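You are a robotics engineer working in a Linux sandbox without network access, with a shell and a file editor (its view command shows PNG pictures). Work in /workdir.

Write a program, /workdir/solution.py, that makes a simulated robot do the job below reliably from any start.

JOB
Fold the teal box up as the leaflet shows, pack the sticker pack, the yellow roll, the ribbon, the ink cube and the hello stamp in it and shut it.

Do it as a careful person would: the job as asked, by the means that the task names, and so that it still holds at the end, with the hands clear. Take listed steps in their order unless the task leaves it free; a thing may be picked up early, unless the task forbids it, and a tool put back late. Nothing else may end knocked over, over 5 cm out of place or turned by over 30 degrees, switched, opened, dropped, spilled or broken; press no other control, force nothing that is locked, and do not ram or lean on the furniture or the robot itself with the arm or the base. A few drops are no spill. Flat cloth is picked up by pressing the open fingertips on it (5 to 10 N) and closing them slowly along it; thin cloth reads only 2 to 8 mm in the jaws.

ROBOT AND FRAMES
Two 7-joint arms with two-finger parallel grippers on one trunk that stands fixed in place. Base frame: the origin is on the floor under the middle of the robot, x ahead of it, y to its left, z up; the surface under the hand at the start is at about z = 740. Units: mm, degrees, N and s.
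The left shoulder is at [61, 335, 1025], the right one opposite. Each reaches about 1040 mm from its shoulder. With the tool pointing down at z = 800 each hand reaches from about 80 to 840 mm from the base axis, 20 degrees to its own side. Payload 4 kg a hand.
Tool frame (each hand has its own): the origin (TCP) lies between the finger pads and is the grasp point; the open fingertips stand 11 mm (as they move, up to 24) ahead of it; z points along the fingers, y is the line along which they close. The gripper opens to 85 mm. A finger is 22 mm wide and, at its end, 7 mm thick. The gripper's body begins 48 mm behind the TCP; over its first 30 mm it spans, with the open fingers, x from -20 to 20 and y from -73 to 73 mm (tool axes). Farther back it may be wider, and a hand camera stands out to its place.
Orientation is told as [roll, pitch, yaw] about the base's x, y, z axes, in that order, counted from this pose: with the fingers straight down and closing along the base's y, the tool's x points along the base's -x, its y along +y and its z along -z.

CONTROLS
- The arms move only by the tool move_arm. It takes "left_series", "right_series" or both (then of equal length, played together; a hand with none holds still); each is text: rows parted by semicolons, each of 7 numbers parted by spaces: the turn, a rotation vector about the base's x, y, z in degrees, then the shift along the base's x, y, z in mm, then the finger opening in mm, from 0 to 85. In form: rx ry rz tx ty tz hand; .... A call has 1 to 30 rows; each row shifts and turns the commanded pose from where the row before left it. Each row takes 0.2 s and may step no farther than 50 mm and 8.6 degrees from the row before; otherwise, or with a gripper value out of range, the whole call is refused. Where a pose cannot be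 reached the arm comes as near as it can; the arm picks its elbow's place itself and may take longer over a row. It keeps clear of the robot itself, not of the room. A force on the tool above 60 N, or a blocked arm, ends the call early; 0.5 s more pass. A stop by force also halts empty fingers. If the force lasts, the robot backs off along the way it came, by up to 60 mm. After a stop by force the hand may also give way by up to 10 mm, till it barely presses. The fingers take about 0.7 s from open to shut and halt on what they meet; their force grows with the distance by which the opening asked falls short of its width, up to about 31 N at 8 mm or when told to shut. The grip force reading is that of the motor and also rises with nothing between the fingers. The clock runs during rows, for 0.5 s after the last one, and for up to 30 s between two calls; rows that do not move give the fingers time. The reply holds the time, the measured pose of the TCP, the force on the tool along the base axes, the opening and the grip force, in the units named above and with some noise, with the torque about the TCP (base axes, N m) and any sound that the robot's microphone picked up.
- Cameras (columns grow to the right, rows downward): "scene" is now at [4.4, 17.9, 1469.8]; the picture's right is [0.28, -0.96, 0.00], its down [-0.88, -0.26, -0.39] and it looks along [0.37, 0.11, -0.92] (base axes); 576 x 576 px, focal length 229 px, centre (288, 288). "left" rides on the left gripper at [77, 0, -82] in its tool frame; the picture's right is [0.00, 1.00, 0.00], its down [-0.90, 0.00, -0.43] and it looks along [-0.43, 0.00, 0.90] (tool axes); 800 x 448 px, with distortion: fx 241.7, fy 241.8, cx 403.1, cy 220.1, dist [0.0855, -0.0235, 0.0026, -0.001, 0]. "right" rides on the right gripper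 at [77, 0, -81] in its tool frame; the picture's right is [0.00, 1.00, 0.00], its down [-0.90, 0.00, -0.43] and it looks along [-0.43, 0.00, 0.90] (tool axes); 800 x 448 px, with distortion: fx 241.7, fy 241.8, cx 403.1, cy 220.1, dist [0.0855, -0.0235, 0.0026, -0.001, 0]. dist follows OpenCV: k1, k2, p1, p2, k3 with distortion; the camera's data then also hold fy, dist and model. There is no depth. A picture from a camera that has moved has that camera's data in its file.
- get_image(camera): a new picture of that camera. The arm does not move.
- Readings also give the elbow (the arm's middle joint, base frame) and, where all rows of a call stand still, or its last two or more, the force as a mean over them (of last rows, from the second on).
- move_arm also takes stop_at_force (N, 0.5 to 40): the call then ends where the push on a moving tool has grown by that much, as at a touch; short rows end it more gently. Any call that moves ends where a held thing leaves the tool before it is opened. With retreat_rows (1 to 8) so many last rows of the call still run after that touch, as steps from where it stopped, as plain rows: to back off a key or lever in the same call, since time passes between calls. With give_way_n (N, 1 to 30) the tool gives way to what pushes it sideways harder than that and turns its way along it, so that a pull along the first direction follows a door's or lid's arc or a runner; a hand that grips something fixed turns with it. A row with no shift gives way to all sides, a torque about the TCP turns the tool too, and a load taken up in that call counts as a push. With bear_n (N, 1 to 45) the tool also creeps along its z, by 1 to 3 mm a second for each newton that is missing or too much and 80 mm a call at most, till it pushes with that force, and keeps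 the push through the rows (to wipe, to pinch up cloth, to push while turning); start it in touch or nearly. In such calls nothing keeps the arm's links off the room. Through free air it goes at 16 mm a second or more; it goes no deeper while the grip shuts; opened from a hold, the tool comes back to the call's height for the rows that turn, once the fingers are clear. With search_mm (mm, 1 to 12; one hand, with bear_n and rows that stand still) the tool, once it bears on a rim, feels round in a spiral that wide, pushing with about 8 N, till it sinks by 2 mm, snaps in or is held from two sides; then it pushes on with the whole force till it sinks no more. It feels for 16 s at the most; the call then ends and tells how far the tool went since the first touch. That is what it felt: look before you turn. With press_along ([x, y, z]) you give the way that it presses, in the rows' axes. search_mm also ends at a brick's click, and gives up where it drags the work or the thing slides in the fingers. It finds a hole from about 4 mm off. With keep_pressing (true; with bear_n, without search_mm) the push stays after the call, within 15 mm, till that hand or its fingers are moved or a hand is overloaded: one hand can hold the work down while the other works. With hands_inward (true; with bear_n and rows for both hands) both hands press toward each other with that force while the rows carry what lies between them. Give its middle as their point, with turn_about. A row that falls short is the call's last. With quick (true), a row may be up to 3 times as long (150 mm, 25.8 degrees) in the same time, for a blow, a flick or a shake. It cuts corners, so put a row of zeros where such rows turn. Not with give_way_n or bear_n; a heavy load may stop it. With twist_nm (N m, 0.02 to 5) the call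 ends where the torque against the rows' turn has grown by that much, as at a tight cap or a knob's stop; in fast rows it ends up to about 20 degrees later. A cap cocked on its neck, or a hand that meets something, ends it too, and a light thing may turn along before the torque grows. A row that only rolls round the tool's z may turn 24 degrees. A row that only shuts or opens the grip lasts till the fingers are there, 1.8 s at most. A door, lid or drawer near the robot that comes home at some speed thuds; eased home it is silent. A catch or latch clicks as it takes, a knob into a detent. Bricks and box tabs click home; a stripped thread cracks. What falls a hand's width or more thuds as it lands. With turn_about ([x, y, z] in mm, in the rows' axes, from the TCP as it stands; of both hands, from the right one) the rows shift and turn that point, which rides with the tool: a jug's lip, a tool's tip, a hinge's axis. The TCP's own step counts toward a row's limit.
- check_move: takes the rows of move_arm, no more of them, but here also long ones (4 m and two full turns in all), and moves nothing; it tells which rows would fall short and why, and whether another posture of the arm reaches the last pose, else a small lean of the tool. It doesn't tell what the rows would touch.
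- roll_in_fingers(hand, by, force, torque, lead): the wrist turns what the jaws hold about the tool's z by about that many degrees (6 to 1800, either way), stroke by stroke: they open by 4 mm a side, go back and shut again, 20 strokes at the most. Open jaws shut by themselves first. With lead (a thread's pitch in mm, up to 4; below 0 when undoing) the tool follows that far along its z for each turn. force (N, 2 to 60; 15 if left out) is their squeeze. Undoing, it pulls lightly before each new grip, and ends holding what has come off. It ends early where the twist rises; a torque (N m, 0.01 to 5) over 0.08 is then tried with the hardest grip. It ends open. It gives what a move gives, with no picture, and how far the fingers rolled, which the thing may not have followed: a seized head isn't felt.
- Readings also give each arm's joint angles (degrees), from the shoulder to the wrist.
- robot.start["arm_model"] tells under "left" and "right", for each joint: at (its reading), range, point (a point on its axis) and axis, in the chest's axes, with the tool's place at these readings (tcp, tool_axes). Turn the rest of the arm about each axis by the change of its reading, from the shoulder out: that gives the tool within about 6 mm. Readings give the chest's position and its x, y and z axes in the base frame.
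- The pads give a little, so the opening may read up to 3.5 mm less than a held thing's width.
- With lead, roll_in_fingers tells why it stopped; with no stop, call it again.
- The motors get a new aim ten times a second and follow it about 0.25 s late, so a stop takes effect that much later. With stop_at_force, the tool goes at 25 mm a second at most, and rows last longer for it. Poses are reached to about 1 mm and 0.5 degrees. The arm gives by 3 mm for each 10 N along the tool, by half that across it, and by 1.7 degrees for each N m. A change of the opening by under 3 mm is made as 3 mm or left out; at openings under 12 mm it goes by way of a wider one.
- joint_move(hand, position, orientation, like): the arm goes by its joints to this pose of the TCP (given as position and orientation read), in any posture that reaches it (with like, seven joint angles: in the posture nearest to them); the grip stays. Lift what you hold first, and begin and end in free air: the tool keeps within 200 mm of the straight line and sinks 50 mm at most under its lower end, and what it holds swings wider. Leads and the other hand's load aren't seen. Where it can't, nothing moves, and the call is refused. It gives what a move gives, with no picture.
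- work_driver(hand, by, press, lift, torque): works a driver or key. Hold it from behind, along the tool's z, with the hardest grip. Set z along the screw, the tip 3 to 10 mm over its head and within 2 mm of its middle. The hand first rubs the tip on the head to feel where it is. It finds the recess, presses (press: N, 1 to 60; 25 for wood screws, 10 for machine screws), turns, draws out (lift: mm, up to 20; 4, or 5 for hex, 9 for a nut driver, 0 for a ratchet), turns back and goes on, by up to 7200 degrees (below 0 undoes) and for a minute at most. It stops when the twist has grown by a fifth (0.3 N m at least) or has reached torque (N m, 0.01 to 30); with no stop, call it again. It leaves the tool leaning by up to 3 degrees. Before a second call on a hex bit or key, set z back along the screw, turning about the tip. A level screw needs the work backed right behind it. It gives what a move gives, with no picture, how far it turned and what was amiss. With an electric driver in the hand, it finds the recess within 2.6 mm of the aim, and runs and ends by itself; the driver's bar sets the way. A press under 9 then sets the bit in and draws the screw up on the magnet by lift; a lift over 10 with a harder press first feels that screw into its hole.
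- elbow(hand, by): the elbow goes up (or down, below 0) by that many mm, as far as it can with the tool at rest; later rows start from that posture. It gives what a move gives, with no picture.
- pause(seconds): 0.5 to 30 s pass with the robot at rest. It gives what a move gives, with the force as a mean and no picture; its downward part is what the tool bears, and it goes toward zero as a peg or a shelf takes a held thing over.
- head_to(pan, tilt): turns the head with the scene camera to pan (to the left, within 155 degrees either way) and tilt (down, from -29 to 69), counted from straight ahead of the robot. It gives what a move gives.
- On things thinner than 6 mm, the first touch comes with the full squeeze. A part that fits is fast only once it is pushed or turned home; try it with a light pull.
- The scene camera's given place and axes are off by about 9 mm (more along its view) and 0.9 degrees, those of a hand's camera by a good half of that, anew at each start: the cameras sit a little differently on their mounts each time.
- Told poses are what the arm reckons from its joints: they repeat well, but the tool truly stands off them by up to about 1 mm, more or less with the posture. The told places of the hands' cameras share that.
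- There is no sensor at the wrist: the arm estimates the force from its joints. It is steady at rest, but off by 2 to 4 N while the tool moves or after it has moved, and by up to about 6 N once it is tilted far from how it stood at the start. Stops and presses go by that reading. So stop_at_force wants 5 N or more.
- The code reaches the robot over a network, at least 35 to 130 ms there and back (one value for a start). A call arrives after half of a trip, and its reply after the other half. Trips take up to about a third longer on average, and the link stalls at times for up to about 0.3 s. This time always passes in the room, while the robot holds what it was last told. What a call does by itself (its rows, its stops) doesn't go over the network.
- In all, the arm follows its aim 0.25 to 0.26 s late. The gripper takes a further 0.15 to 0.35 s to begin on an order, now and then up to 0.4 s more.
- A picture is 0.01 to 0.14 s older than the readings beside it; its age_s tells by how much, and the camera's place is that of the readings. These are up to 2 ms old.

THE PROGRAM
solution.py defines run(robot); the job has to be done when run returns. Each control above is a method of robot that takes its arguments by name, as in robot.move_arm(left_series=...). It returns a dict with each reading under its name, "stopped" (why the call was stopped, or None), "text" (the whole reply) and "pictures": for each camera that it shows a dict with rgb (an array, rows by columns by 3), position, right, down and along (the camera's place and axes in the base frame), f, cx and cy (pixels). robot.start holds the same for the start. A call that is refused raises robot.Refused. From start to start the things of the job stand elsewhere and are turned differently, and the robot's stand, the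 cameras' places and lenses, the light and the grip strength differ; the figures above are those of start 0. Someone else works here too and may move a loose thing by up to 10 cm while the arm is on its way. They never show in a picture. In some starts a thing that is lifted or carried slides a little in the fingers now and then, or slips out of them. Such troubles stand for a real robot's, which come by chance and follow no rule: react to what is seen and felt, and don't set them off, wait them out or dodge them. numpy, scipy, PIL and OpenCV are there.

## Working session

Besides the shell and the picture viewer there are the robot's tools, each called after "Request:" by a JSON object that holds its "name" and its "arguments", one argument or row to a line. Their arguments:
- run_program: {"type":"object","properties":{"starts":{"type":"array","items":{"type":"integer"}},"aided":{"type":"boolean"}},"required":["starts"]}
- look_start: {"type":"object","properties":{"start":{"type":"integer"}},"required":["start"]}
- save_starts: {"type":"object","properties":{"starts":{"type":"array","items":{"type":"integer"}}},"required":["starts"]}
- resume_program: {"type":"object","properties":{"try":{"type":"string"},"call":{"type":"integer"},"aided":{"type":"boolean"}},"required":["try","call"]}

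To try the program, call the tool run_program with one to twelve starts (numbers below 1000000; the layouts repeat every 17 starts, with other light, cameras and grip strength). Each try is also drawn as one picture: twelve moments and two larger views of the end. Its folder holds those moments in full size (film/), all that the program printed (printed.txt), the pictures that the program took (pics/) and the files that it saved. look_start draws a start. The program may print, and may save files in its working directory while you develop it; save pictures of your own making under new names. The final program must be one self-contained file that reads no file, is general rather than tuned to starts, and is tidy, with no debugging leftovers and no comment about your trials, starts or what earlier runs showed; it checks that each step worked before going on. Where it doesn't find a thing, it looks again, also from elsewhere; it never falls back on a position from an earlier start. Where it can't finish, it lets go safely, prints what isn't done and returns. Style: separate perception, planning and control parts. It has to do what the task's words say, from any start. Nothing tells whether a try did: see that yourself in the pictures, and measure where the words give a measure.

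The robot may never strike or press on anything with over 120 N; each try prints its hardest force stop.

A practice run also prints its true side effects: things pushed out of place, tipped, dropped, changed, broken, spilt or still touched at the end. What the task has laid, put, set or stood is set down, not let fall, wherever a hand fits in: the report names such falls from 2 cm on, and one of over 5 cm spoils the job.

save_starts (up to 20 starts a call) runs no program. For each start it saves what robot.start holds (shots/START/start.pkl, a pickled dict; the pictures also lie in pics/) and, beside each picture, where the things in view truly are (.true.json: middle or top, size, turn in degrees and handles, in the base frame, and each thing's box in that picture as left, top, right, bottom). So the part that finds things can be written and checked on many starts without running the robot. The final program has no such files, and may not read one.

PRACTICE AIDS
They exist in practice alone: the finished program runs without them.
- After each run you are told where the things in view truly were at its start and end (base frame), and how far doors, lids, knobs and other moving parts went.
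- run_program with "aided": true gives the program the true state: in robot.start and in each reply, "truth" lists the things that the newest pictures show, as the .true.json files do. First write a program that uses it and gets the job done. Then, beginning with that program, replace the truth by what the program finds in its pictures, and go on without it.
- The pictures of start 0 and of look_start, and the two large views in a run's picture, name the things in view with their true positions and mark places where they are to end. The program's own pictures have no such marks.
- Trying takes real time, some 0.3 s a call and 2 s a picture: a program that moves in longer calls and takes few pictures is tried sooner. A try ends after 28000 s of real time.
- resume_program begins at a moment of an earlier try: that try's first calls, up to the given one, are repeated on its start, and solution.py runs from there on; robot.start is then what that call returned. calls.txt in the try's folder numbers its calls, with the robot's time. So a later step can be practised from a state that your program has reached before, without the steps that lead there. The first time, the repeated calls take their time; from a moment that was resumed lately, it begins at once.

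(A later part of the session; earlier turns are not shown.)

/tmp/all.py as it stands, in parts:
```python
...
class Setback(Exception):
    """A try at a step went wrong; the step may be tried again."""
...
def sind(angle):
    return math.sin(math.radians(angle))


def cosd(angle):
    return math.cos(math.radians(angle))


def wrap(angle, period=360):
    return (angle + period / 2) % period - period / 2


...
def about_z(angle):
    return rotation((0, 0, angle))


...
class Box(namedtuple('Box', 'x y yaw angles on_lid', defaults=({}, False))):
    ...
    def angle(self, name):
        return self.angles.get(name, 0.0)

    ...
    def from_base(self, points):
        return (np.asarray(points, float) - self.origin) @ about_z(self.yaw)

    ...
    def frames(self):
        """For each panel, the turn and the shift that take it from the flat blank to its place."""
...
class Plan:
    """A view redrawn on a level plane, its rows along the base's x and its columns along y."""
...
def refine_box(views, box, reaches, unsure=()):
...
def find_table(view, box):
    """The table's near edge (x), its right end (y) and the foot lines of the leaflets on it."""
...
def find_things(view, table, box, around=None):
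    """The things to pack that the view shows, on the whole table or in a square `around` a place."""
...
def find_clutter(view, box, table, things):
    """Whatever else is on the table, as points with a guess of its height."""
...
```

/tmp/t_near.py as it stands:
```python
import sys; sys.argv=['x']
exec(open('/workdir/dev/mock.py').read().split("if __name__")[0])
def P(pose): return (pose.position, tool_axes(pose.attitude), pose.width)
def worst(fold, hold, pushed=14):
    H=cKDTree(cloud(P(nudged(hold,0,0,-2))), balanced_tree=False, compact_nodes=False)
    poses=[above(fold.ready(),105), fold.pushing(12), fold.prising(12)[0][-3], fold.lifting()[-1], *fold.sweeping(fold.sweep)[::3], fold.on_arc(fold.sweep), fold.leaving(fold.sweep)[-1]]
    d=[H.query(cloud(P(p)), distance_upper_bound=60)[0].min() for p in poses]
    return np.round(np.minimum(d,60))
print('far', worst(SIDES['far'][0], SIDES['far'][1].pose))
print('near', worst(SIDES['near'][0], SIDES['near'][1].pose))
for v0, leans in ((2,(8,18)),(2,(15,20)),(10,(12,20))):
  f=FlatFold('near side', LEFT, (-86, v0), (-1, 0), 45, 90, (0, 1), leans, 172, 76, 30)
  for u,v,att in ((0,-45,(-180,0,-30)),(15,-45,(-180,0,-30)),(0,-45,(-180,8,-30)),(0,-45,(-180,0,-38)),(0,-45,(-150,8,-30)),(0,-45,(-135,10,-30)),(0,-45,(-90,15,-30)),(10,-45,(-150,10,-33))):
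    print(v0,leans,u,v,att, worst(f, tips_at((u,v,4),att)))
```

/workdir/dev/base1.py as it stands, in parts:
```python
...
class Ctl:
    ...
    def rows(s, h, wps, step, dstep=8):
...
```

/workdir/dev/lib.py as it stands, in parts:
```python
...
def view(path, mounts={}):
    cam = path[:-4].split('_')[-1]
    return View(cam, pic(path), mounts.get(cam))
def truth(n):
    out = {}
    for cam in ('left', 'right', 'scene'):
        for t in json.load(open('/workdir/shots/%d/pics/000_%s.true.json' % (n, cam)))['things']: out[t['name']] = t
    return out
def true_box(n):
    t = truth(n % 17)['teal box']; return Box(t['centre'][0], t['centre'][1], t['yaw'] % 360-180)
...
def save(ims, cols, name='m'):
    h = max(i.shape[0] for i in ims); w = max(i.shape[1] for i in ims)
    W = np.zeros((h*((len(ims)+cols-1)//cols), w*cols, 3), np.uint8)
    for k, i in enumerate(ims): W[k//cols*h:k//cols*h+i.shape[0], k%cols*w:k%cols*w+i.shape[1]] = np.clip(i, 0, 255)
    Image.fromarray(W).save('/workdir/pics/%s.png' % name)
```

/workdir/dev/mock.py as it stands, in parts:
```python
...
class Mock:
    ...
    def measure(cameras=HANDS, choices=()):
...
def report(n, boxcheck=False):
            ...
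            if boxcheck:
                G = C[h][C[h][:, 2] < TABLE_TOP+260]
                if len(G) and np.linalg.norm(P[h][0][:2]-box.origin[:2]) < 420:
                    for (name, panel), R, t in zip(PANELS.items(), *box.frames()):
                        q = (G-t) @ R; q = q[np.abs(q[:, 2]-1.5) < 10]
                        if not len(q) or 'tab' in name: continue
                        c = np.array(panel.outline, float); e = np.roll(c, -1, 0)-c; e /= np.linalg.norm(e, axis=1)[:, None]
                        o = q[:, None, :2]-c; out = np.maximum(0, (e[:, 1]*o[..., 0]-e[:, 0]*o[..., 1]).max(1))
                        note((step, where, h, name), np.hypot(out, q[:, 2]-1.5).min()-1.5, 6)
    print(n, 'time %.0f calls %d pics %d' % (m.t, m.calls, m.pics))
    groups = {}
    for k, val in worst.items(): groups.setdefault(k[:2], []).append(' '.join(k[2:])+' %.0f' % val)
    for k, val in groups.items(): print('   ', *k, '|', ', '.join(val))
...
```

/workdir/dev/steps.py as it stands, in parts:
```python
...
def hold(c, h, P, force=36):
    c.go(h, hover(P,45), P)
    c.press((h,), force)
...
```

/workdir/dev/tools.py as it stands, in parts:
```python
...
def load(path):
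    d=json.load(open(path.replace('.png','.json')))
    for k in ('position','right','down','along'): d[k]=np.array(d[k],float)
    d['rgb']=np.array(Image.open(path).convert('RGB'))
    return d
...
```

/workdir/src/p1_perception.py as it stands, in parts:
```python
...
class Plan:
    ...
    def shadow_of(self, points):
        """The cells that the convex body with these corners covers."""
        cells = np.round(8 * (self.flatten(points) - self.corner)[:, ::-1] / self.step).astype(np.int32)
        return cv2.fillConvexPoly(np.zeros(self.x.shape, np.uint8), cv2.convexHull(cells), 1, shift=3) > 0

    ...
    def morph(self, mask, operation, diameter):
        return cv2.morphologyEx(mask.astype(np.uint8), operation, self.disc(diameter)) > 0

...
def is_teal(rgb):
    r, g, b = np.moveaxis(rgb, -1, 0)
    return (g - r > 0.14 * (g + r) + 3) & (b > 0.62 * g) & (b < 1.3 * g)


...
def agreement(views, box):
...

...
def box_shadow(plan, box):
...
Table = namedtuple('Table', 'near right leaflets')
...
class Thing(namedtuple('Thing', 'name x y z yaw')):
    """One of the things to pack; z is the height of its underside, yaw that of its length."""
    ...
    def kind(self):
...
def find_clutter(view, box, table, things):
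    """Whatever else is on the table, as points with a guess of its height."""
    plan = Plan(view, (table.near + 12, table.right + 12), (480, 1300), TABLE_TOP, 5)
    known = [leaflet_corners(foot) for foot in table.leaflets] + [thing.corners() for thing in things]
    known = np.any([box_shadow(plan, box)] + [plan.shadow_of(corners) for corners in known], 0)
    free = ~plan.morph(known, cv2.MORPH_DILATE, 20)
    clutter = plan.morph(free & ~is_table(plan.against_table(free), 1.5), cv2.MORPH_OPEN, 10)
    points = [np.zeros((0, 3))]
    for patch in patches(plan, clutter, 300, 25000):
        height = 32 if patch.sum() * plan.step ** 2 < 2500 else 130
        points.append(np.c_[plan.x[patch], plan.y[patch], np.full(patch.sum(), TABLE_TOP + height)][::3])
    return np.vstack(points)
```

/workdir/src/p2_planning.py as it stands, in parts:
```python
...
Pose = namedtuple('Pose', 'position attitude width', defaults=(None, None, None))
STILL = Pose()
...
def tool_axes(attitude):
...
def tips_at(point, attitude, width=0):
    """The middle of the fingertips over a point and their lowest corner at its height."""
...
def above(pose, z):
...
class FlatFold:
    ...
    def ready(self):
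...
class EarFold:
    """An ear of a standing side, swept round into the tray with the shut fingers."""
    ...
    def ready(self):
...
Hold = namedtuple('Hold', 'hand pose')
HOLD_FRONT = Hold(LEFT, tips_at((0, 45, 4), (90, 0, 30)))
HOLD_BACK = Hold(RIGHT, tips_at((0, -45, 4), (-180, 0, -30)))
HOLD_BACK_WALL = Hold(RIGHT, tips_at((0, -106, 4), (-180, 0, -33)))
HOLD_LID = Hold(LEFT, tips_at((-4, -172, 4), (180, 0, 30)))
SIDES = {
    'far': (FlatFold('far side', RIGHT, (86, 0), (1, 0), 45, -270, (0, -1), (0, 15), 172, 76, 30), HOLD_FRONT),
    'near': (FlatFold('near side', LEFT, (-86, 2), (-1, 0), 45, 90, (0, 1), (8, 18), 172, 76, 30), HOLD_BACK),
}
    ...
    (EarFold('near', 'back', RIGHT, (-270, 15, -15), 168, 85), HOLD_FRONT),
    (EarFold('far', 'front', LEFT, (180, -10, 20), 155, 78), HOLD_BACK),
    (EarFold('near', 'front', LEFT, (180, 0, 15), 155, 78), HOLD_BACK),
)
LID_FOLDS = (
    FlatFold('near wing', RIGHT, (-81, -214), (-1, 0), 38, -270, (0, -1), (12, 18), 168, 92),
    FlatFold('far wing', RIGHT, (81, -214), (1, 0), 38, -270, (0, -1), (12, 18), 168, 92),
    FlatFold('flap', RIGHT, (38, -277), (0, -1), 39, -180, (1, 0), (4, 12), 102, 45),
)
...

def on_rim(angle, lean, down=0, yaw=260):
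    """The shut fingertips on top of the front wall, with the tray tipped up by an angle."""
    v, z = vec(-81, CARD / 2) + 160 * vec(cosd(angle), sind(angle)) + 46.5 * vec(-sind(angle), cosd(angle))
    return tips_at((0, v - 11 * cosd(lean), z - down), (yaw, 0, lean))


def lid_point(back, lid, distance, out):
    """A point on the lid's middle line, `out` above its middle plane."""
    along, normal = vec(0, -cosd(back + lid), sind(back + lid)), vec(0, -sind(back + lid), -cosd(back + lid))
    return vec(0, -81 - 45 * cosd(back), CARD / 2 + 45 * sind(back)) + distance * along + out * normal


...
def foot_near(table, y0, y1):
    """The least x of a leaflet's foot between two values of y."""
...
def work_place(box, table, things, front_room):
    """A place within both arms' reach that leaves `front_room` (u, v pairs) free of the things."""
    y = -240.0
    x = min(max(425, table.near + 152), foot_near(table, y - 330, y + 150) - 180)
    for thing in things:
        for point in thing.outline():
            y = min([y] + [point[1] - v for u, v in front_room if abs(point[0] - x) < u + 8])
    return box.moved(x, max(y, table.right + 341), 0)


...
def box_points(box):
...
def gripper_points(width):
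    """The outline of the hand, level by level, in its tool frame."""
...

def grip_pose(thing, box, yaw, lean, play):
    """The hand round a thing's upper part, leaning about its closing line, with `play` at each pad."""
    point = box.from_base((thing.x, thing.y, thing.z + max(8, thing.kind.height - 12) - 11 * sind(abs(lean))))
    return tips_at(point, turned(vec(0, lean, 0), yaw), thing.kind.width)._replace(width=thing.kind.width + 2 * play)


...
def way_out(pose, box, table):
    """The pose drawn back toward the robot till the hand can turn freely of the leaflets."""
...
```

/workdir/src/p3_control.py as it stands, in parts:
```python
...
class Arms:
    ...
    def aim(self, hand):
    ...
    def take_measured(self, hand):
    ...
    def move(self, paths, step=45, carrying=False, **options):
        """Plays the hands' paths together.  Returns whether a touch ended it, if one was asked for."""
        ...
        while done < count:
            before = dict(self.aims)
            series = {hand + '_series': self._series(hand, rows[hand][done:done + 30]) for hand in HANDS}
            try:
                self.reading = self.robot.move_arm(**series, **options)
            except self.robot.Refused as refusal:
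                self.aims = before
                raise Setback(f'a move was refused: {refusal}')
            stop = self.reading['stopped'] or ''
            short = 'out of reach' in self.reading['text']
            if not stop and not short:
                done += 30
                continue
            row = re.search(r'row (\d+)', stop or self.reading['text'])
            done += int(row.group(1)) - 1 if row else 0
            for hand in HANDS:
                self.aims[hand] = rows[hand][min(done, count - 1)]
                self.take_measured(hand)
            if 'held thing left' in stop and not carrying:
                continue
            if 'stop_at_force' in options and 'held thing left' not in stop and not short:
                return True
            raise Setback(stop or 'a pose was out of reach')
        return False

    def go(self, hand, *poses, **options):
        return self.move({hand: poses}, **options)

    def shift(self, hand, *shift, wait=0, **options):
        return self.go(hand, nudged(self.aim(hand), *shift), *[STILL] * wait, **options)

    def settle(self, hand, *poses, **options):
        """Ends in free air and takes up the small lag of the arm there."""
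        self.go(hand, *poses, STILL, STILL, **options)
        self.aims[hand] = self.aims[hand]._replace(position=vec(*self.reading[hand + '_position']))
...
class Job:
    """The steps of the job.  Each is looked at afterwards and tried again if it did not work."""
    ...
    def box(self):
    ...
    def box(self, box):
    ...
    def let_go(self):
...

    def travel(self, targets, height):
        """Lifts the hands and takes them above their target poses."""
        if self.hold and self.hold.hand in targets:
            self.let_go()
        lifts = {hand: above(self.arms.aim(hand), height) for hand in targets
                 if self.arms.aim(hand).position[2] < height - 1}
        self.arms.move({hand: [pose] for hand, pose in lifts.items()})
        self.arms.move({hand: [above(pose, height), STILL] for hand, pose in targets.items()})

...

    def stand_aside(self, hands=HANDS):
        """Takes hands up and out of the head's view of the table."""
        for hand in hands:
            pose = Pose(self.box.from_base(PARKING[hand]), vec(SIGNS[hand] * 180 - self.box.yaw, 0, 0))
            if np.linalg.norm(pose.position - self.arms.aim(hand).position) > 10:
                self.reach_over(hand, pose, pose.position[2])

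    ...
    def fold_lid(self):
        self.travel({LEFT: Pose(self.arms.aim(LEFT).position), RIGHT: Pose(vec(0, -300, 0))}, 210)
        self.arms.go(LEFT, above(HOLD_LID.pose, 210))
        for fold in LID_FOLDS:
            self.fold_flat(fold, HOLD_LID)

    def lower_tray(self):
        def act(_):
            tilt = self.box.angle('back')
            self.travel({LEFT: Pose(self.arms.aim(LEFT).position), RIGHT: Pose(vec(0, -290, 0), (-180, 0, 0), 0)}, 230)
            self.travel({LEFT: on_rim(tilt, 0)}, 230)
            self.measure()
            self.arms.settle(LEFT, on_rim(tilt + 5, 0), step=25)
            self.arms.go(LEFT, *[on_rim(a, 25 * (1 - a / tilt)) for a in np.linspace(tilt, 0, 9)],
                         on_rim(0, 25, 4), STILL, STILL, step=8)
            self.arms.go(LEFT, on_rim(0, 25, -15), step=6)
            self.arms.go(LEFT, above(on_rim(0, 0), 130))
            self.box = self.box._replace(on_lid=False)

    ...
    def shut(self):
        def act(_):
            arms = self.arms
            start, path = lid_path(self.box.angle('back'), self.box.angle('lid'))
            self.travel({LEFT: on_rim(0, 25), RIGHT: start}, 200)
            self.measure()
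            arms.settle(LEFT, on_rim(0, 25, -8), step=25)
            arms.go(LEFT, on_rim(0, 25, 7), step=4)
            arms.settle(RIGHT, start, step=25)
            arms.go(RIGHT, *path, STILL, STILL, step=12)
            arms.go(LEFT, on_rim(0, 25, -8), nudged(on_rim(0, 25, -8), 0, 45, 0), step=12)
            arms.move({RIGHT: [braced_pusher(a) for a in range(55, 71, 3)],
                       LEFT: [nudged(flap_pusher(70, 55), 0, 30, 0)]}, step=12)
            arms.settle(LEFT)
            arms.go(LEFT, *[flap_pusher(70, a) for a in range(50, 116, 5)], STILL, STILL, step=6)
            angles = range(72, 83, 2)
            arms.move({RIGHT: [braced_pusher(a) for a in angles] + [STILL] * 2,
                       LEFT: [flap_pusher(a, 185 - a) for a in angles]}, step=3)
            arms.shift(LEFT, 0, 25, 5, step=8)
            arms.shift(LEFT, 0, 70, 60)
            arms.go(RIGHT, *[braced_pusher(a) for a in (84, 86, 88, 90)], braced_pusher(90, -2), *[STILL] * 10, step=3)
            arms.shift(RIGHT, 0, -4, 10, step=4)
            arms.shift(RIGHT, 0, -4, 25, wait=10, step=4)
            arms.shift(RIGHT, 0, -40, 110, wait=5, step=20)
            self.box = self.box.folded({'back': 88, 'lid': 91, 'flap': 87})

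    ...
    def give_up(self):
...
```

```bash
cd /workdir; python3 - <<'EOF'
p='src/p2_planning.py'; s=open(p).read()
s=s.replace("45, -270, (0, -1), (0, 15), 172","45, -270, (0, -1), (8, 16), 172")
s=s.replace("45, 90, (0, 1), (8, 18), 172","45, 90, (0, 1), (8, 18), 172")
s=s.replace("HOLD_BACK = Hold(RIGHT, tips_at((0, -45, 4), (-180, 0, -30)))","HOLD_BACK = Hold(RIGHT, tips_at((0, -45, 4), (-180, 0, -33)))")
s=s.replace('''def grip_pose(''','''def overflight(start, end, obstacles):
    """Poses along the line from start to end, raised where the hand would not clear the obstacles."""
    count = 1 + int(max(math.dist(start.position, end.position) / 40, math.dist(start.attitude, end.attitude) / 20))
    poses = [Pose(p, a, end.width) for p, a in zip(np.linspace(start.position, end.position, count + 1),
                                                   np.linspace(start.attitude, end.attitude, count + 1))]
    hand, needs = gripper_points(60)[::3], []
    for pose in poses:
        points = pose.position + hand @ tool_axes(pose.attitude).T
        over = np.linalg.norm(points[:, None, :2] - obstacles[:, :2], axis=2) < 22
        needs.append(pose.position[2] + (obstacles[:, 2] + 22 - points[:, None, 2])[over].max(initial=-500))
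    ridge = np.minimum(np.maximum.accumulate(needs), np.maximum.accumulate(needs[::-1])[::-1])
    path = [above(pose, max(pose.position[2], z)) for pose, z in zip(poses, ridge)]
    return path if any(ridge > [pose.position[2] for pose in poses]) else []


def grip_pose(''')
open(p,'w').write(s)

p='src/p3_control.py'; s=open(p).read()
a=s.index("    def travel(self"); b=s.index("    def stand_aside")
s=s[:a]+'''    def flight(self, start, *poses):
        """The path through these poses that keeps over the box and whatever stands about."""
        obstacles = self.box.from_base(np.vstack([box_points(self.box)[::2], self.clutter]))
        path = []
        for pose in poses:
            pose = pose._replace(attitude=start.attitude if pose.attitude is None else vec(*pose.attitude))
            path += overflight(start, pose, obstacles) + [pose]
            start = pose
        return [pose for pose, following in zip(path, path[1:]) if following.position[2] != pose.position[2]
                or not np.allclose(following.position, pose.position)] + [path[-1], STILL]

    def travel(self, targets, height):
        """Lifts the hands and takes them above their target poses."""
        if self.hold and self.hold.hand in targets:
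            self.let_go()
        lifts = {hand: above(self.arms.aim(hand), min(height, 130)) for hand in targets
                 if self.arms.aim(hand).position[2] < min(height, 130) - 1}
        self.arms.move({hand: [pose] for hand, pose in lifts.items()})
        self.arms.move({hand: self.flight(self.arms.aim(hand), above(pose, height)) for hand, pose in targets.items()})

    def reach_over(self, hand, pose, height):
        """Takes a hand above a pose, by way of the room in front of the leaflets."""
        start, end = self.arms.aim(hand), above(pose, height)
        if np.abs(np.r_[start.position[:2] - end.position[:2], start.attitude - end.attitude]).max() < 20:
            return self.arms.go(hand, end, STILL)
        start = above(start, max(start.position[2], 105))
        detour = [way_out(pose, self.box, self.table) for pose in (start, end)]
        self.arms.go(hand, start, *self.flight(start, *detour, end))

'''+s[b:]
s=s.replace('''        self.travel({LEFT: Pose(self.arms.aim(LEFT).position), RIGHT: Pose(vec(0, -300, 0))}, 210)
        self.arms.go(LEFT, above(HOLD_LID.pose, 210))
''','''        self.travel({RIGHT: LID_FOLDS[0].ready()}, 130)
''')
s=s.replace('''            self.travel({LEFT: Pose(self.arms.aim(LEFT).position), RIGHT: Pose(vec(0, -290, 0), (-180, 0, 0), 0)}, 230)
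            self.travel({LEFT: on_rim(tilt, 0)}, 230)
            self.measure()
            self.arms.settle(LEFT, on_rim(tilt + 5, 0), step=25)
            self.arms.go(LEFT, *[on_rim(a, 25 * (1 - a / tilt)) for a in np.linspace(tilt, 0, 9)],
                         on_rim(0, 25, 4), STILL, STILL, step=8)
            self.arms.go(LEFT, on_rim(0, 25, -15), step=6)
            self.arms.go(LEFT, above(on_rim(0, 0), 130))
''','''            self.travel({LEFT: on_rim(tilt + 6), RIGHT: Pose(vec(0, -290, 0), (-180, 0, 0), 0)}, 210)
            self.measure()
            self.arms.settle(LEFT, on_rim(tilt + 6), step=25)
            self.arms.go(LEFT, *map(on_rim, np.linspace(tilt, 0, 9)), on_rim(0, 4), STILL, STILL, step=8)
            self.arms.go(LEFT, on_rim(0, -15), step=6)
            self.arms.go(LEFT, above(on_rim(0), 130))
''')
s=s.replace("on_rim(0, 25, ","on_rim(0, ").replace("on_rim(0, 25)","on_rim(0)")
open(p,'w').write(s)
p='src/p2_planning.py'; s=open(p).read()
a=s.index("def on_rim"); b=s.index("def lid_point")
s=s[:a]+'''def on_rim(angle, down=0):
    """The shut fingertips on top of the front wall, with the tray tipped up by an angle."""
    lean = 25 - angle / 4
    v, z = vec(-81, CARD / 2) + 160 * vec(cosd(angle), sind(angle)) + 46.5 * vec(-sind(angle), cosd(angle))
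    return tips_at((0, v - 11 * cosd(lean) * (1 - angle / 60), z - down), (260, 0, lean))


'''+s[b:]
open(p,'w').write(s)
EOF
grep -n "on_rim" src/p3_control.py; sed -i 's/note((step, where, h, name), np.hypot/if name not in ("base",) and where[:5] not in ("crack","shift") and not (name in ("lid","back") and step[:3]=="the"): note((step, where, h, name), np.hypot/' dev/mock.py; time OMP_NUM_THREADS=1 timeout 500 python3 dev/mock.py 14b
```

```text
443:            self.travel({LEFT: on_rim(tilt + 6), RIGHT: Pose(vec(0, -290, 0), (-180, 0, 0), 0)}, 210)
445:            self.arms.settle(LEFT, on_rim(tilt + 6), step=25)
446:            self.arms.go(LEFT, *map(on_rim, np.linspace(tilt, 0, 9)), on_rim(0, 4), STILL, STILL, step=8)
447:            self.arms.go(LEFT, on_rim(0, -15), step=6)
448:            self.arms.go(LEFT, above(on_rim(0), 130))
577:            self.travel({LEFT: on_rim(0), RIGHT: start}, 200)
579:            arms.settle(LEFT, on_rim(0, -8), step=25)
580:            arms.go(LEFT, on_rim(0, 7), step=4)
583:            arms.go(LEFT, on_rim(0, -8), nudged(on_rim(0, -8), 0, 45, 0), step=12)
14 time 494 calls 229 pics 59
    the sides crack:303 | hands 11
    the sides crack:307 | hands 5
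    the sides crack:309 | hands 4
    the sides crack:310 | hands 6
    the sides act:320 | left near side -1, right far side -1, hands 3
    the sides let_go:204 | left near side -1
    the sides travel:223 | left near side -1, hands 16
    the sides travel:224 | left near side -1
    the sides act:357 | left near side -1
    the sides act:321 | hands 10
    the sides act:322 | hands 14
    the ears act:336 | right far back ear -1, right near back ear -1, left far front ear -1, left near front ear -1
    the front wall act:383 | left inner -1
    the front wall act:396 | left inner -1, left rim 5
    the front wall act:398 | left inner -1, left front -1
    the front wall act:400 | left front -1, left inner -1
    the front wall act:403 | left front 4, left rim 6, left inner -0
    the back wall act:427 | left front -1, left rim -1, left inner -1
    the wings and the flap act:320 | right near wing -1, right far wing -1, right flap -1
    the wings and the flap crack:309 | hands 17
    setting the tray down act:446 | left front -1, left rim -1, left inner -0
    packing the sticker pack unload:541 | left rim 6, left inner 6
    packing the yellow roll place:533 | left rim 4, left inner 4
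    packing the yellow roll unload:541 | left inner 6
    packing the ink cube place:533 | left near back ear 5
    shutting the box act:580 | left front -1, left rim -1, left inner -1
    shutting the box settle:98 | left front -1, left rim -1, left inner -1
    shutting the box act:582 | left front -1, left rim -1, left inner -1, right lid -1, right flap -1, right far wing -1
    shutting the box act:583 | left front 2, left rim 1, left inner 1, right lid -1, right flap -1, right far wing -1
    shutting the box act:584 | right lid -1, right flap 1, right far wing -1
    shutting the box act:589 | hands 19, left front 4, left rim 3, left inner 3
real	0m54.319s
user	0m52.918s
sys	0m0.939s
```

```bash
cd /workdir; sed -i 's/HOLD_FRONT = Hold(LEFT, tips_at((0, 45, 4), (90, 0, 30)))/HOLD_FRONT = Hold(LEFT, tips_at((0, 45, 4), (0, 0, 33)))/' src/p2_planning.py; OMP_NUM_THREADS=1 python3 /tmp/t_near.py | head -2; (OMP_NUM_THREADS=1 timeout 550 python3 dev/mock.py 0 1 2 3 4 5 6 7 8 > /tmp/m1.txt 2>&1 & OMP_NUM_THREADS=1 timeout 550 python3 dev/mock.py 9 10 11 12 13 14 15 16 > /tmp/m2.txt 2>&1; wait); cat /tmp/m1.txt /tmp/m2.txt
```

```text
far [58. 40. 36. 36. 43. 59. 60. 60. 57. 55. 60.]
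near [59. 21. 19. 27. 38. 55. 55. 42. 28. 25. 60.]
0 time 504 calls 231 pics 62
    the sides crack:303 | hands 11
    the sides crack:307 | hands 5
    the sides crack:309 | hands 4
    the sides crack:310 | hands 12
    the wings and the flap crack:309 | hands 17
    shutting the box act:589 | hands 19
1 time 519 calls 235 pics 62
    the sides travel:224 | right clutter 1
    the sides get_set:284 | right clutter 1
    the sides settle:98 | right clutter 1
    the sides shift:94 | right clutter 1
    the sides crack:299 | right clutter 1
    the sides crack:302 | right clutter 1
    the sides crack:303 | right clutter 1, hands 11
    the sides crack:307 | right clutter 2, hands 5
    the sides crack:309 | right clutter 1, hands 5
    the sides crack:310 | right clutter 0, hands 12
    the sides act:320 | right clutter 1
    the sides act:321 | right clutter 1
    the sides act:322 | right clutter 1
    the sides act:346 | right clutter 4
    the sides act:347 | right clutter 1
    the sides let_go:204 | right clutter 3
    the sides travel:223 | right clutter 3
    the sides act:357 | right clutter 1
    the sides act:358 | right clutter 0
    the ears let_go:204 | right clutter 3
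    the ears travel:223 | right clutter 2
    the ears travel:224 | right clutter 2
    the ears get_set:284 | right clutter 1
    the ears settle:98 | right clutter 1, left clutter 1
    the ears shift:94 | right clutter 2
    the ears act:336 | right clutter 1, left clutter 5
    the ears act:337 | right clutter 1
    the front wall travel:223 | right clutter 2
    the front wall travel:224 | right clutter 2
    the front wall crack:299 | right clutter 2
    the front wall settle:98 | right clutter 2
    the front wall crack:302 | right clutter 2
    the front wall crack:303 | right clutter 2
    the front wall crack:307 | right clutter 2
    the front wall crack:309 | right clutter 2
    the front wall crack:310 | right clutter 2
    the front wall act:383 | right clutter 2
    the front wall act:384 | right clutter 2
    the front wall act:385 | right clutter 2
    the front wall act:396 | right clutter 2
    the front wall act:398 | right clutter 2
    the front wall act:400 | right clutter 2
    the front wall act:403 | right clutter 2
    the front wall act:407 | right clutter 2
    the front wall act:408 | right clutter 2
    the back wall let_go:204 | right clutter 3
    the back wall travel:223 | right clutter 3
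    the wings and the flap get_set:284 | left clutter 1
    the wings and the flap settle:98 | left clutter 1
    the wings and the flap shift:94 | left clutter 2
    the wings and the flap crack:299 | left clutter 2
    the wings and the flap crack:302 | left clutter 2
    the wings and the flap crack:303 | left clutter 1
    the wings and the flap crack:307 | left clutter 2
    the wings and the flap crack:309 | left clutter 2, hands 18
    the wings and the flap crack:310 | left clutter 0
    the wings and the flap act:320 | left clutter 2
    the wings and the flap act:321 | left clutter 2
    the wings and the flap act:322 | left clutter 2
    the wings and the flap travel:223 | left clutter 2
    the wings and the flap travel:224 | left clutter 2
    setting the tray down let_go:204 | left clutter 3
    setting the tray down travel:223 | left clutter 3
    packing the ribbon place:533 | left clutter 7
    packing the ink cube pick:516 | left leaflet 3
    packing the ink cube place:526 | left leaflet 7
    shutting the box act:582 | right clutter 2
    shutting the box act:583 | right clutter 2
    shutting the box act:584 | right clutter 2
    shutting the box act:587 | right clutter 2
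    shutting the box act:589 | right clutter 1, hands 19
    shutting the box shift:94 | right clutter 1
    shutting the box act:593 | right clutter 2
2 time 513 calls 233 pics 62
    the sides crack:303 | hands 11
    the sides crack:307 | hands 5
    the sides crack:309 | hands 5
    the sides crack:310 | hands 12
    the wings and the flap crack:309 | hands 17
    shutting the box act:589 | hands 19
3 time 513 calls 233 pics 62
    the sides crack:303 | hands 11
    the sides crack:307 | hands 4
    the sides crack:309 | hands 4
    the sides crack:310 | hands 12
    the wings and the flap crack:309 | hands 17
    shutting the box act:589 | hands 19
4 time 505 calls 232 pics 62
    the sides crack:303 | hands 11
    the sides crack:307 | hands 5
    the sides crack:309 | hands 4
    the sides crack:310 | hands 12
    the ears settle:98 | left leaflet 4
    the wings and the flap act:320 | right close -1
    the wings and the flap crack:309 | hands 17
    shutting the box act:589 | hands 19
5 time 508 calls 232 pics 62
    the sides crack:303 | hands 11
    the sides crack:307 | hands 5
    the sides crack:309 | hands 5
    the sides crack:310 | hands 12
    the ears settle:98 | left leaflet 11
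    the wings and the flap crack:309 | hands 17
    shutting the box act:589 | hands 19
6 time 518 calls 238 pics 64
    the sides crack:303 | hands 11
    the sides crack:307 | hands 5
    the sides crack:309 | hands 4
    the sides crack:310 | hands 11
    the wings and the flap crack:309 | hands 17
    packing the ink cube pick:516 | left leaflet 12
    shutting the box act:589 | hands 19
7 time 496 calls 228 pics 59
    the sides crack:303 | hands 11
    the sides crack:307 | hands 5
    the sides crack:309 | hands 5
    the sides crack:310 | hands 12
    the sides travel:223 | hands 16
    the wings and the flap crack:309 | hands 17
    shutting the box act:589 | hands 19
8 time 505 calls 232 pics 62
    the sides crack:303 | hands 11
    the sides crack:307 | hands 5
    the sides crack:309 | hands 4
    the sides crack:310 | hands 12
    the wings and the flap crack:309 | hands 17
    shutting the box act:589 | hands 19
9 time 507 calls 234 pics 62
    the sides act:358 | right clutter 8
    the sides crack:303 | hands 11
    the sides crack:307 | hands 4
    the sides crack:309 | hands 4
    the sides crack:310 | hands 12
    the ears settle:98 | left leaflet 5
    the wings and the flap crack:307 | right clutter 7
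    the wings and the flap crack:309 | right clutter 7, hands 17
    the wings and the flap crack:310 | right clutter 9
    the wings and the flap act:320 | right clutter 10
    the wings and the flap act:321 | right clutter 11
    the wings and the flap act:322 | right clutter 12
    shutting the box act:589 | hands 19
10 time 497 calls 227 pics 59
    the sides crack:303 | hands 11
    the sides crack:307 | hands 4
    the sides crack:309 | hands 4
    the sides crack:310 | hands 12
    the sides travel:223 | hands 16
    the wings and the flap crack:309 | hands 18
    shutting the box act:589 | hands 19
11 time 497 calls 227 pics 59
    the sides crack:303 | hands 11
    the sides crack:307 | hands 5
    the sides crack:309 | hands 5
    the sides crack:310 | hands 12
    the sides travel:223 | hands 16
    the ears settle:98 | left leaflet 5
    the wings and the flap crack:309 | hands 17
    shutting the box act:589 | hands 19
12 time 504 calls 232 pics 62
    the sides crack:303 | hands 11
    the sides crack:307 | hands 4
    the sides crack:309 | hands 4
    the sides crack:310 | hands 12
    the wings and the flap crack:309 | hands 17
    shutting the box act:589 | hands 19
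13 time 509 calls 233 pics 62
    the sides crack:303 | hands 11
    the sides crack:307 | hands 4
    the sides crack:309 | hands 4
    the sides crack:310 | hands 12
    the wings and the flap crack:309 | hands 17
    shutting the box act:589 | hands 19
14 time 497 calls 229 pics 59
    the sides crack:303 | hands 11
    the sides crack:307 | hands 5
    the sides crack:309 | hands 5
    the sides crack:310 | hands 12
    the sides travel:223 | hands 16
    the wings and the flap crack:309 | hands 17
    shutting the box act:589 | hands 19
15 time 509 calls 235 pics 62
    the sides crack:299 | left clutter 6
    the sides settle:98 | left clutter 8
    the sides crack:302 | left clutter 6
    the sides crack:303 | left clutter 9, hands 11
    the sides crack:307 | hands 4
    the sides crack:309 | hands 4
    the sides crack:310 | hands 12, left clutter 7
    the sides act:320 | left clutter 7
    the wings and the flap crack:309 | hands 17
    packing the hello stamp pick:516 | left clutter 10
    shutting the box act:589 | hands 19
16 time 499 calls 228 pics 59
    the sides crack:303 | hands 11
    the sides crack:307 | hands 4
    the sides crack:309 | hands 4
    the sides crack:310 | hands 12
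    the sides travel:223 | hands 16
    the wings and the flap crack:309 | hands 17
    shutting the box act:589 | hands 19
```

```bash
cd /workdir; cat > /tmp/t_cl.py <<'EOF'
exec(open('/workdir/dev/lib.py').read())
ims=[]
for n in (1,9,15,6,4,13):
    v=view('/workdir/shots/%d/pics/000_scene.png'%n); b=true_box(n)
    b=refine_box([v],b,(8,5,3,2))
    table=find_table(v,b); things=find_things(v,table,b); cl=find_clutter(v,b,table,things.values())
    plan=Plan(v,(150,-750),(700,1500),TABLE_TOP,2.0); im=np.ascontiguousarray(plan.rgb.astype(np.uint8))
    for p in cl:
        c=((p[:2]-plan.corner)/2)[::-1].astype(int); cv2.circle(im,tuple(map(int,c)),1,(255,0,0) if p[2]>800 else (255,255,0),-1)
    for f in table.leaflets: cv2.line(im,*[tuple(map(int,((p-plan.corner)/2)[::-1])) for p in f],(0,0,255),1)
    ims.append(im[::-1,::-1])
save(ims,2)
EOF
python3 /tmp/t_cl.py
```

```text
(no output)
```

View /workdir/pics/m.png

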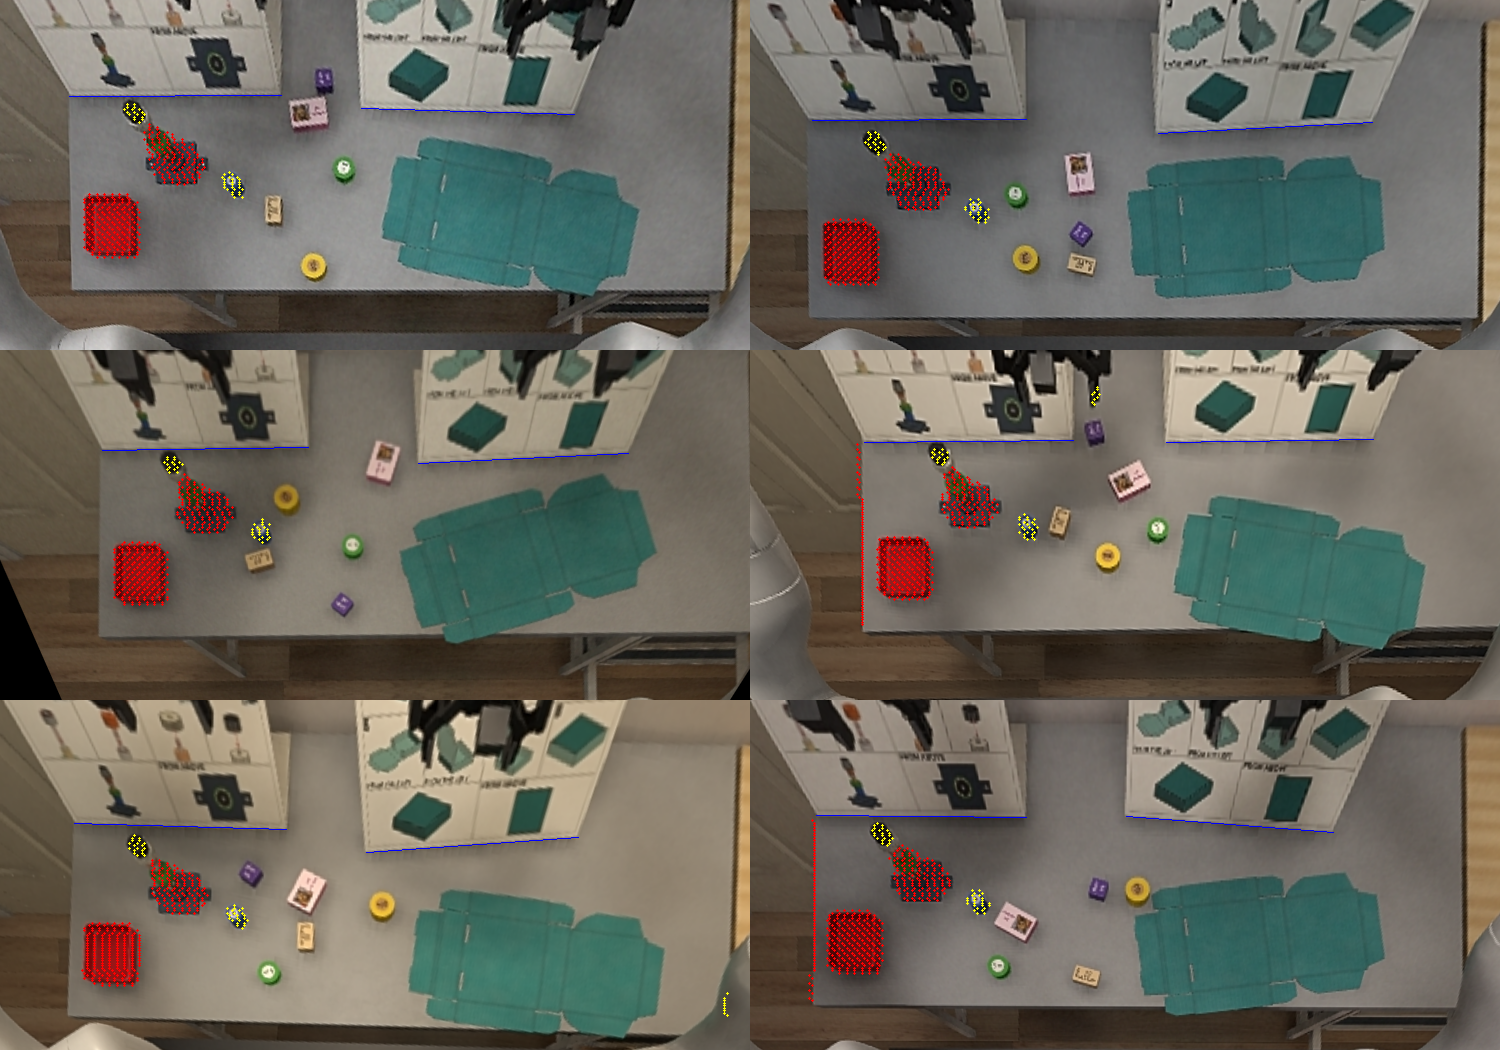

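```bash
cd /workdir; python3 - <<'EOF'
p='src/p1_perception.py'; s=open(p).read()
s=s.replace('''    plan = Plan(view, (table.near + 12, table.right + 12), (480, 1300), TABLE_TOP, 5)
''','''    plan = Plan(view, (table.near + 12, table.right + 12), (410, 1300), TABLE_TOP, 5)
''')
s=s.replace('''    known = np.any([box_shadow(plan, box)] + [plan.shadow_of(corners) for corners in known], 0)
''','''    card = is_teal(plan.rgb) & plan.morph(box_shadow(plan, box), cv2.MORPH_DILATE, 60)
    known = np.any([card, box_shadow(plan, box)] + [plan.shadow_of(corners) for corners in known], 0)
''')
open(p,'w').write(s)
p='src/p2_planning.py'; s=open(p).read()
s=s.replace("EarFold('far', 'front', LEFT, (180, -10, 20), 155, 78)","EarFold('far', 'front', LEFT, (0, 0, 20), 155, 78)")
s=s.replace("EarFold('near', 'front', LEFT, (180, 0, 15), 155, 78)","EarFold('near', 'front', LEFT, (0, 0, 15), 155, 78)")
s=s.replace('''    y = -240.0
    x = min(max(425, table.near + 152), foot_near(table, y - 330, y + 150) - 180)
''','''    x = min(max(425, table.near + 152), foot_near(table, -570, -90) - 180)
    y = -240 - 0.4 * max(0, 425 - x)
''')
open(p,'w').write(s)
p='src/p3_control.py'; s=open(p).read()
a=s.index("            stop = self.reading['stopped'] or ''"); b=s.index("    def go(self")
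s=s[:a]+'''            stop = self.reading['stopped'] or ''
            short = 'out of reach' in self.reading['text']
            if not stop and not short:
                done += 30
                continue
            row = re.search(r'row (\\d+)', stop or self.reading['text'])
            done += int(row.group(1)) if row else 1
            misses = []
            for hand in HANDS:
                self.aims[hand] = aim = rows[hand][min(done, count) - 1]
                self.take_measured(hand)
                misses.append(math.dist(aim.position, self.aims[hand].position))
            if 'held thing left' in stop:
                if carrying:
                    raise Setback('it slipped out of the fingers')
                done -= 1
            elif short:
                if max(misses) > 25:
                    raise Setback('a pose was out of reach')
            elif 'stop_at_force' in options:
                return True
            else:
                raise Setback(stop)
        return False

'''+s[b:]
open(p,'w').write(s)
EOF
cat > dev/hook.py <<'EOF'


# ---- practice hook ----
import pickle as _pk, sys as _sys, traceback as _tb
np.set_printoptions(suppress=True, precision=1, linewidth=200)
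_RESUME = None
_STOP_AFTER = None
_N = {'left side': 'far side', 'right side': 'near side', 'left front ear': 'far front ear', 'left back ear': 'far back ear', 'right front ear': 'near front ear',
      'right back ear': 'near back ear', 'front wall': 'front', 'wall top': 'rim', 'inner wall': 'inner', 'back wall': 'back', 'lid': 'lid', 'lid flap': 'flap',
      'left lid wing': 'far wing', 'right lid wing': 'near wing'}
class _Log:
    def __init__(s, robot):
        s.robot, s.start, s.Refused, s.n, s.t, s.truth, s.f, s.npic = robot, robot.start, robot.Refused, 0, 0, {}, open('log.txt', 'w'), 0
    def say(s, *a): print('%d t%.0f' % (s.n, s.t), *a, file=s.f, flush=True)
    def __getattr__(s, name):
        def call(**k):
            r = getattr(s.robot, name)(**k); s.n += 1; s.t = r.get('time', s.t)
            for t in (r.get('truth') or []): s.truth[t['name']] = t
            fr = _sys._getframe(1)
            while fr.f_code.co_name in ('move', 'go', 'shift', 'settle', 'view', '<listcomp>'): fr = fr.f_back
            if name == 'move_arm':
                heard = re.search(r'heard:[^\n]*', r['text'])
                s.say('  .', fr.f_code.co_name, fr.f_lineno, *['%s %s F%s w%.1f' % (h[0], s.job.box.from_base(r[h+'_position']).round(), (vec(*r[h+'_ft_force']) @ about_z(s.job.box.yaw)).round(), r[h+'_width']) for h in HANDS],
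                      heard.group(0) if heard else '', r['stopped'] or '', r['text'] if 'out of reach' in r['text'] else '')
            else: s.npic += 1; s.say('  .', name, k, 'pic', s.npic)
            return r
        return call
def _dev(robot):
    log = _Log(robot); job = Job(log); log.job = job
    mb = measure_box
    def measure_box2(views, box, choices=()):
        b = mb(views, box, choices); T = log.truth
        out = ['M', *['%.2f' % agreement([v], b) for v in views], 'all %.2f' % agreement(views, b), vec(*b[:3])]
        if 'teal box' in T:
            t = T['teal box']; c = (b.frames()[0][0] @ vec(0, 0, 1.5)+b.frames()[1][0])
            out += ['err', vec(c[0]-t['centre'][0], c[1]-t['centre'][1], wrap(b.yaw-t['yaw']-180))]
        for k, n in _N.items():
            t = T.get('teal box '+k, {}).get('now')
            if n in b.angles or (t and abs(t) > 3): out.append('%s %.0f/%s' % (''.join(w[0] for w in n.split()) if ' ' in n else n, b.angle(n), '?' if t is None else '%.0f' % t))
        log.say(*out); return b
    globals()['measure_box'] = measure_box2
    ft = find_things
    def find_things2(view, table, box, around=None):
        things = ft(view, table, box, around); out = []
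        for n, t in things.items():
            tr = log.truth.get(n)
            out.append('%s %s' % (n.split()[-1], np.r_[box.from_base((t.x, t.y, 0))[:2], t.yaw-box.yaw]) + (' e%s' % vec(t.x-tr['centre'][0], t.y-tr['centre'][1], 0 if t.kind.round else wrap(t.yaw-tr['yaw'], 90)) if tr else ''))
        log.say('T', view.camera, *out); return things
    globals()['find_things'] = find_things2
    globals()['print'] = lambda *a, **k: (__import__('builtins').print(*a, **k), None if 'file' in k else log.say('!!', *a))
    steps = job.steps(); first = 0
    if _RESUME:
        first, log.n, state, job.arms.box, job.arms.aims = _pk.load(open(_RESUME, 'rb'))
        job.box = Box(*job.box); job.arms.aims = {h: Pose(*a) for h, a in job.arms.aims.items()}
        job.mounts, job.clutter, job.table = state['mounts'], state['clutter'], Table(*state['table'])
        job.things = {n: Thing(*t) for n, t in state['things'].items()}
        job.hold = state['hold'] and globals()[state['hold']]
    for i, (name, step) in list(enumerate(steps))[first:]:
        state = dict(mounts=job.mounts, clutter=job.clutter, table=job.table and tuple(job.table), things={n: tuple(t) for n, t in job.things.items()},
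                     hold=next((k for k, v in globals().items() if k.startswith('HOLD_') and v is job.hold), None))
        _pk.dump((i, log.n, state, tuple(job.box), {h: tuple(a) for h, a in job.arms.aims.items()}), open('state%d.pkl' % i, 'wb'))
        log.say('=====', i, name)
        try: step()
        except (Failure, Setback) as p:
            print('Stopped at', name, p); job.give_up(); return
        if i == _STOP_AFTER: break
    print('done t=%.0f' % log.t)
run = _dev
EOF
cat > mk.sh <<'EOF'
#!/bin/bash
# mk.sh [resume-state|-] [stop-after]
cd /workdir; cat src/p*.py dev/hook.py > solution.py
if [ -n "$1" ] && [ "$1" != - ]; then sed -i "s#^_RESUME = None#_RESUME = '/workdir/runs/$1'#" solution.py; python3 -c "import pickle;print('call', pickle.load(open('/workdir/runs/$1','rb'))[1])"; fi
if [ -n "$2" ]; then sed -i "s#^_STOP_AFTER = None#_STOP_AFTER = $2#" solution.py; fi
python3 -c "import solution"
EOF
chmod +x mk.sh; ./mk.sh; ls runs/041_start14; head -5 runs/041_start14/calls.txt; python3 -c "
import json; d=json.load(open('shots/0/pics/000_scene.true.json')); print([t for t in d['things'] if 'side' in t['name'] or 'stamp' in t['name']][:3])"; grep -n "truth" dev/base2.py
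```

```text
calls.txt
film
film.png
pics
printed.txt
solution.py
1 6.6 s move_arm
2 8.4 s move_arm
3 9.7 s move_arm
4 10.7 s move_arm
5 12.1 s move_arm
[{'name': 'teal box inside', 'top': [408.0, -110.0, 743.0], 'size': [146.0, 126.0], 'yaw': 165.0}, {'name': 'hello stamp', 'centre': [319.0, 334.0, 750.0], 'size': [50.0, 30.0, 20.0], 'yaw': 14.0, 'tilt': 0, 'foot_top_z': [740.0, 760.0], 'box': [219, 256, 231, 272]}, {'name': 'teal box left side', 'centre': [514.0, -137.0, 741.0], 'moves': 'turns', 'axis': [-0.26, -0.96, 0.0], 'pivot': [492.0, -131.0, 741.0], 'now': 0.0, 'shut_open': [90.0, 0.0], 'box': [347, 238, 392, 267]}]
53:        s.truth = {}; s.calls = 0
57:        for t in r.get('truth', []) or []: s.truth[t['name']] = t
60:            t = s.truth['teal box']; x, y = t['centre'][:2]; yaw = t['yaw'] % 360-180
128:            for t in r.get('truth', []) or []:
```

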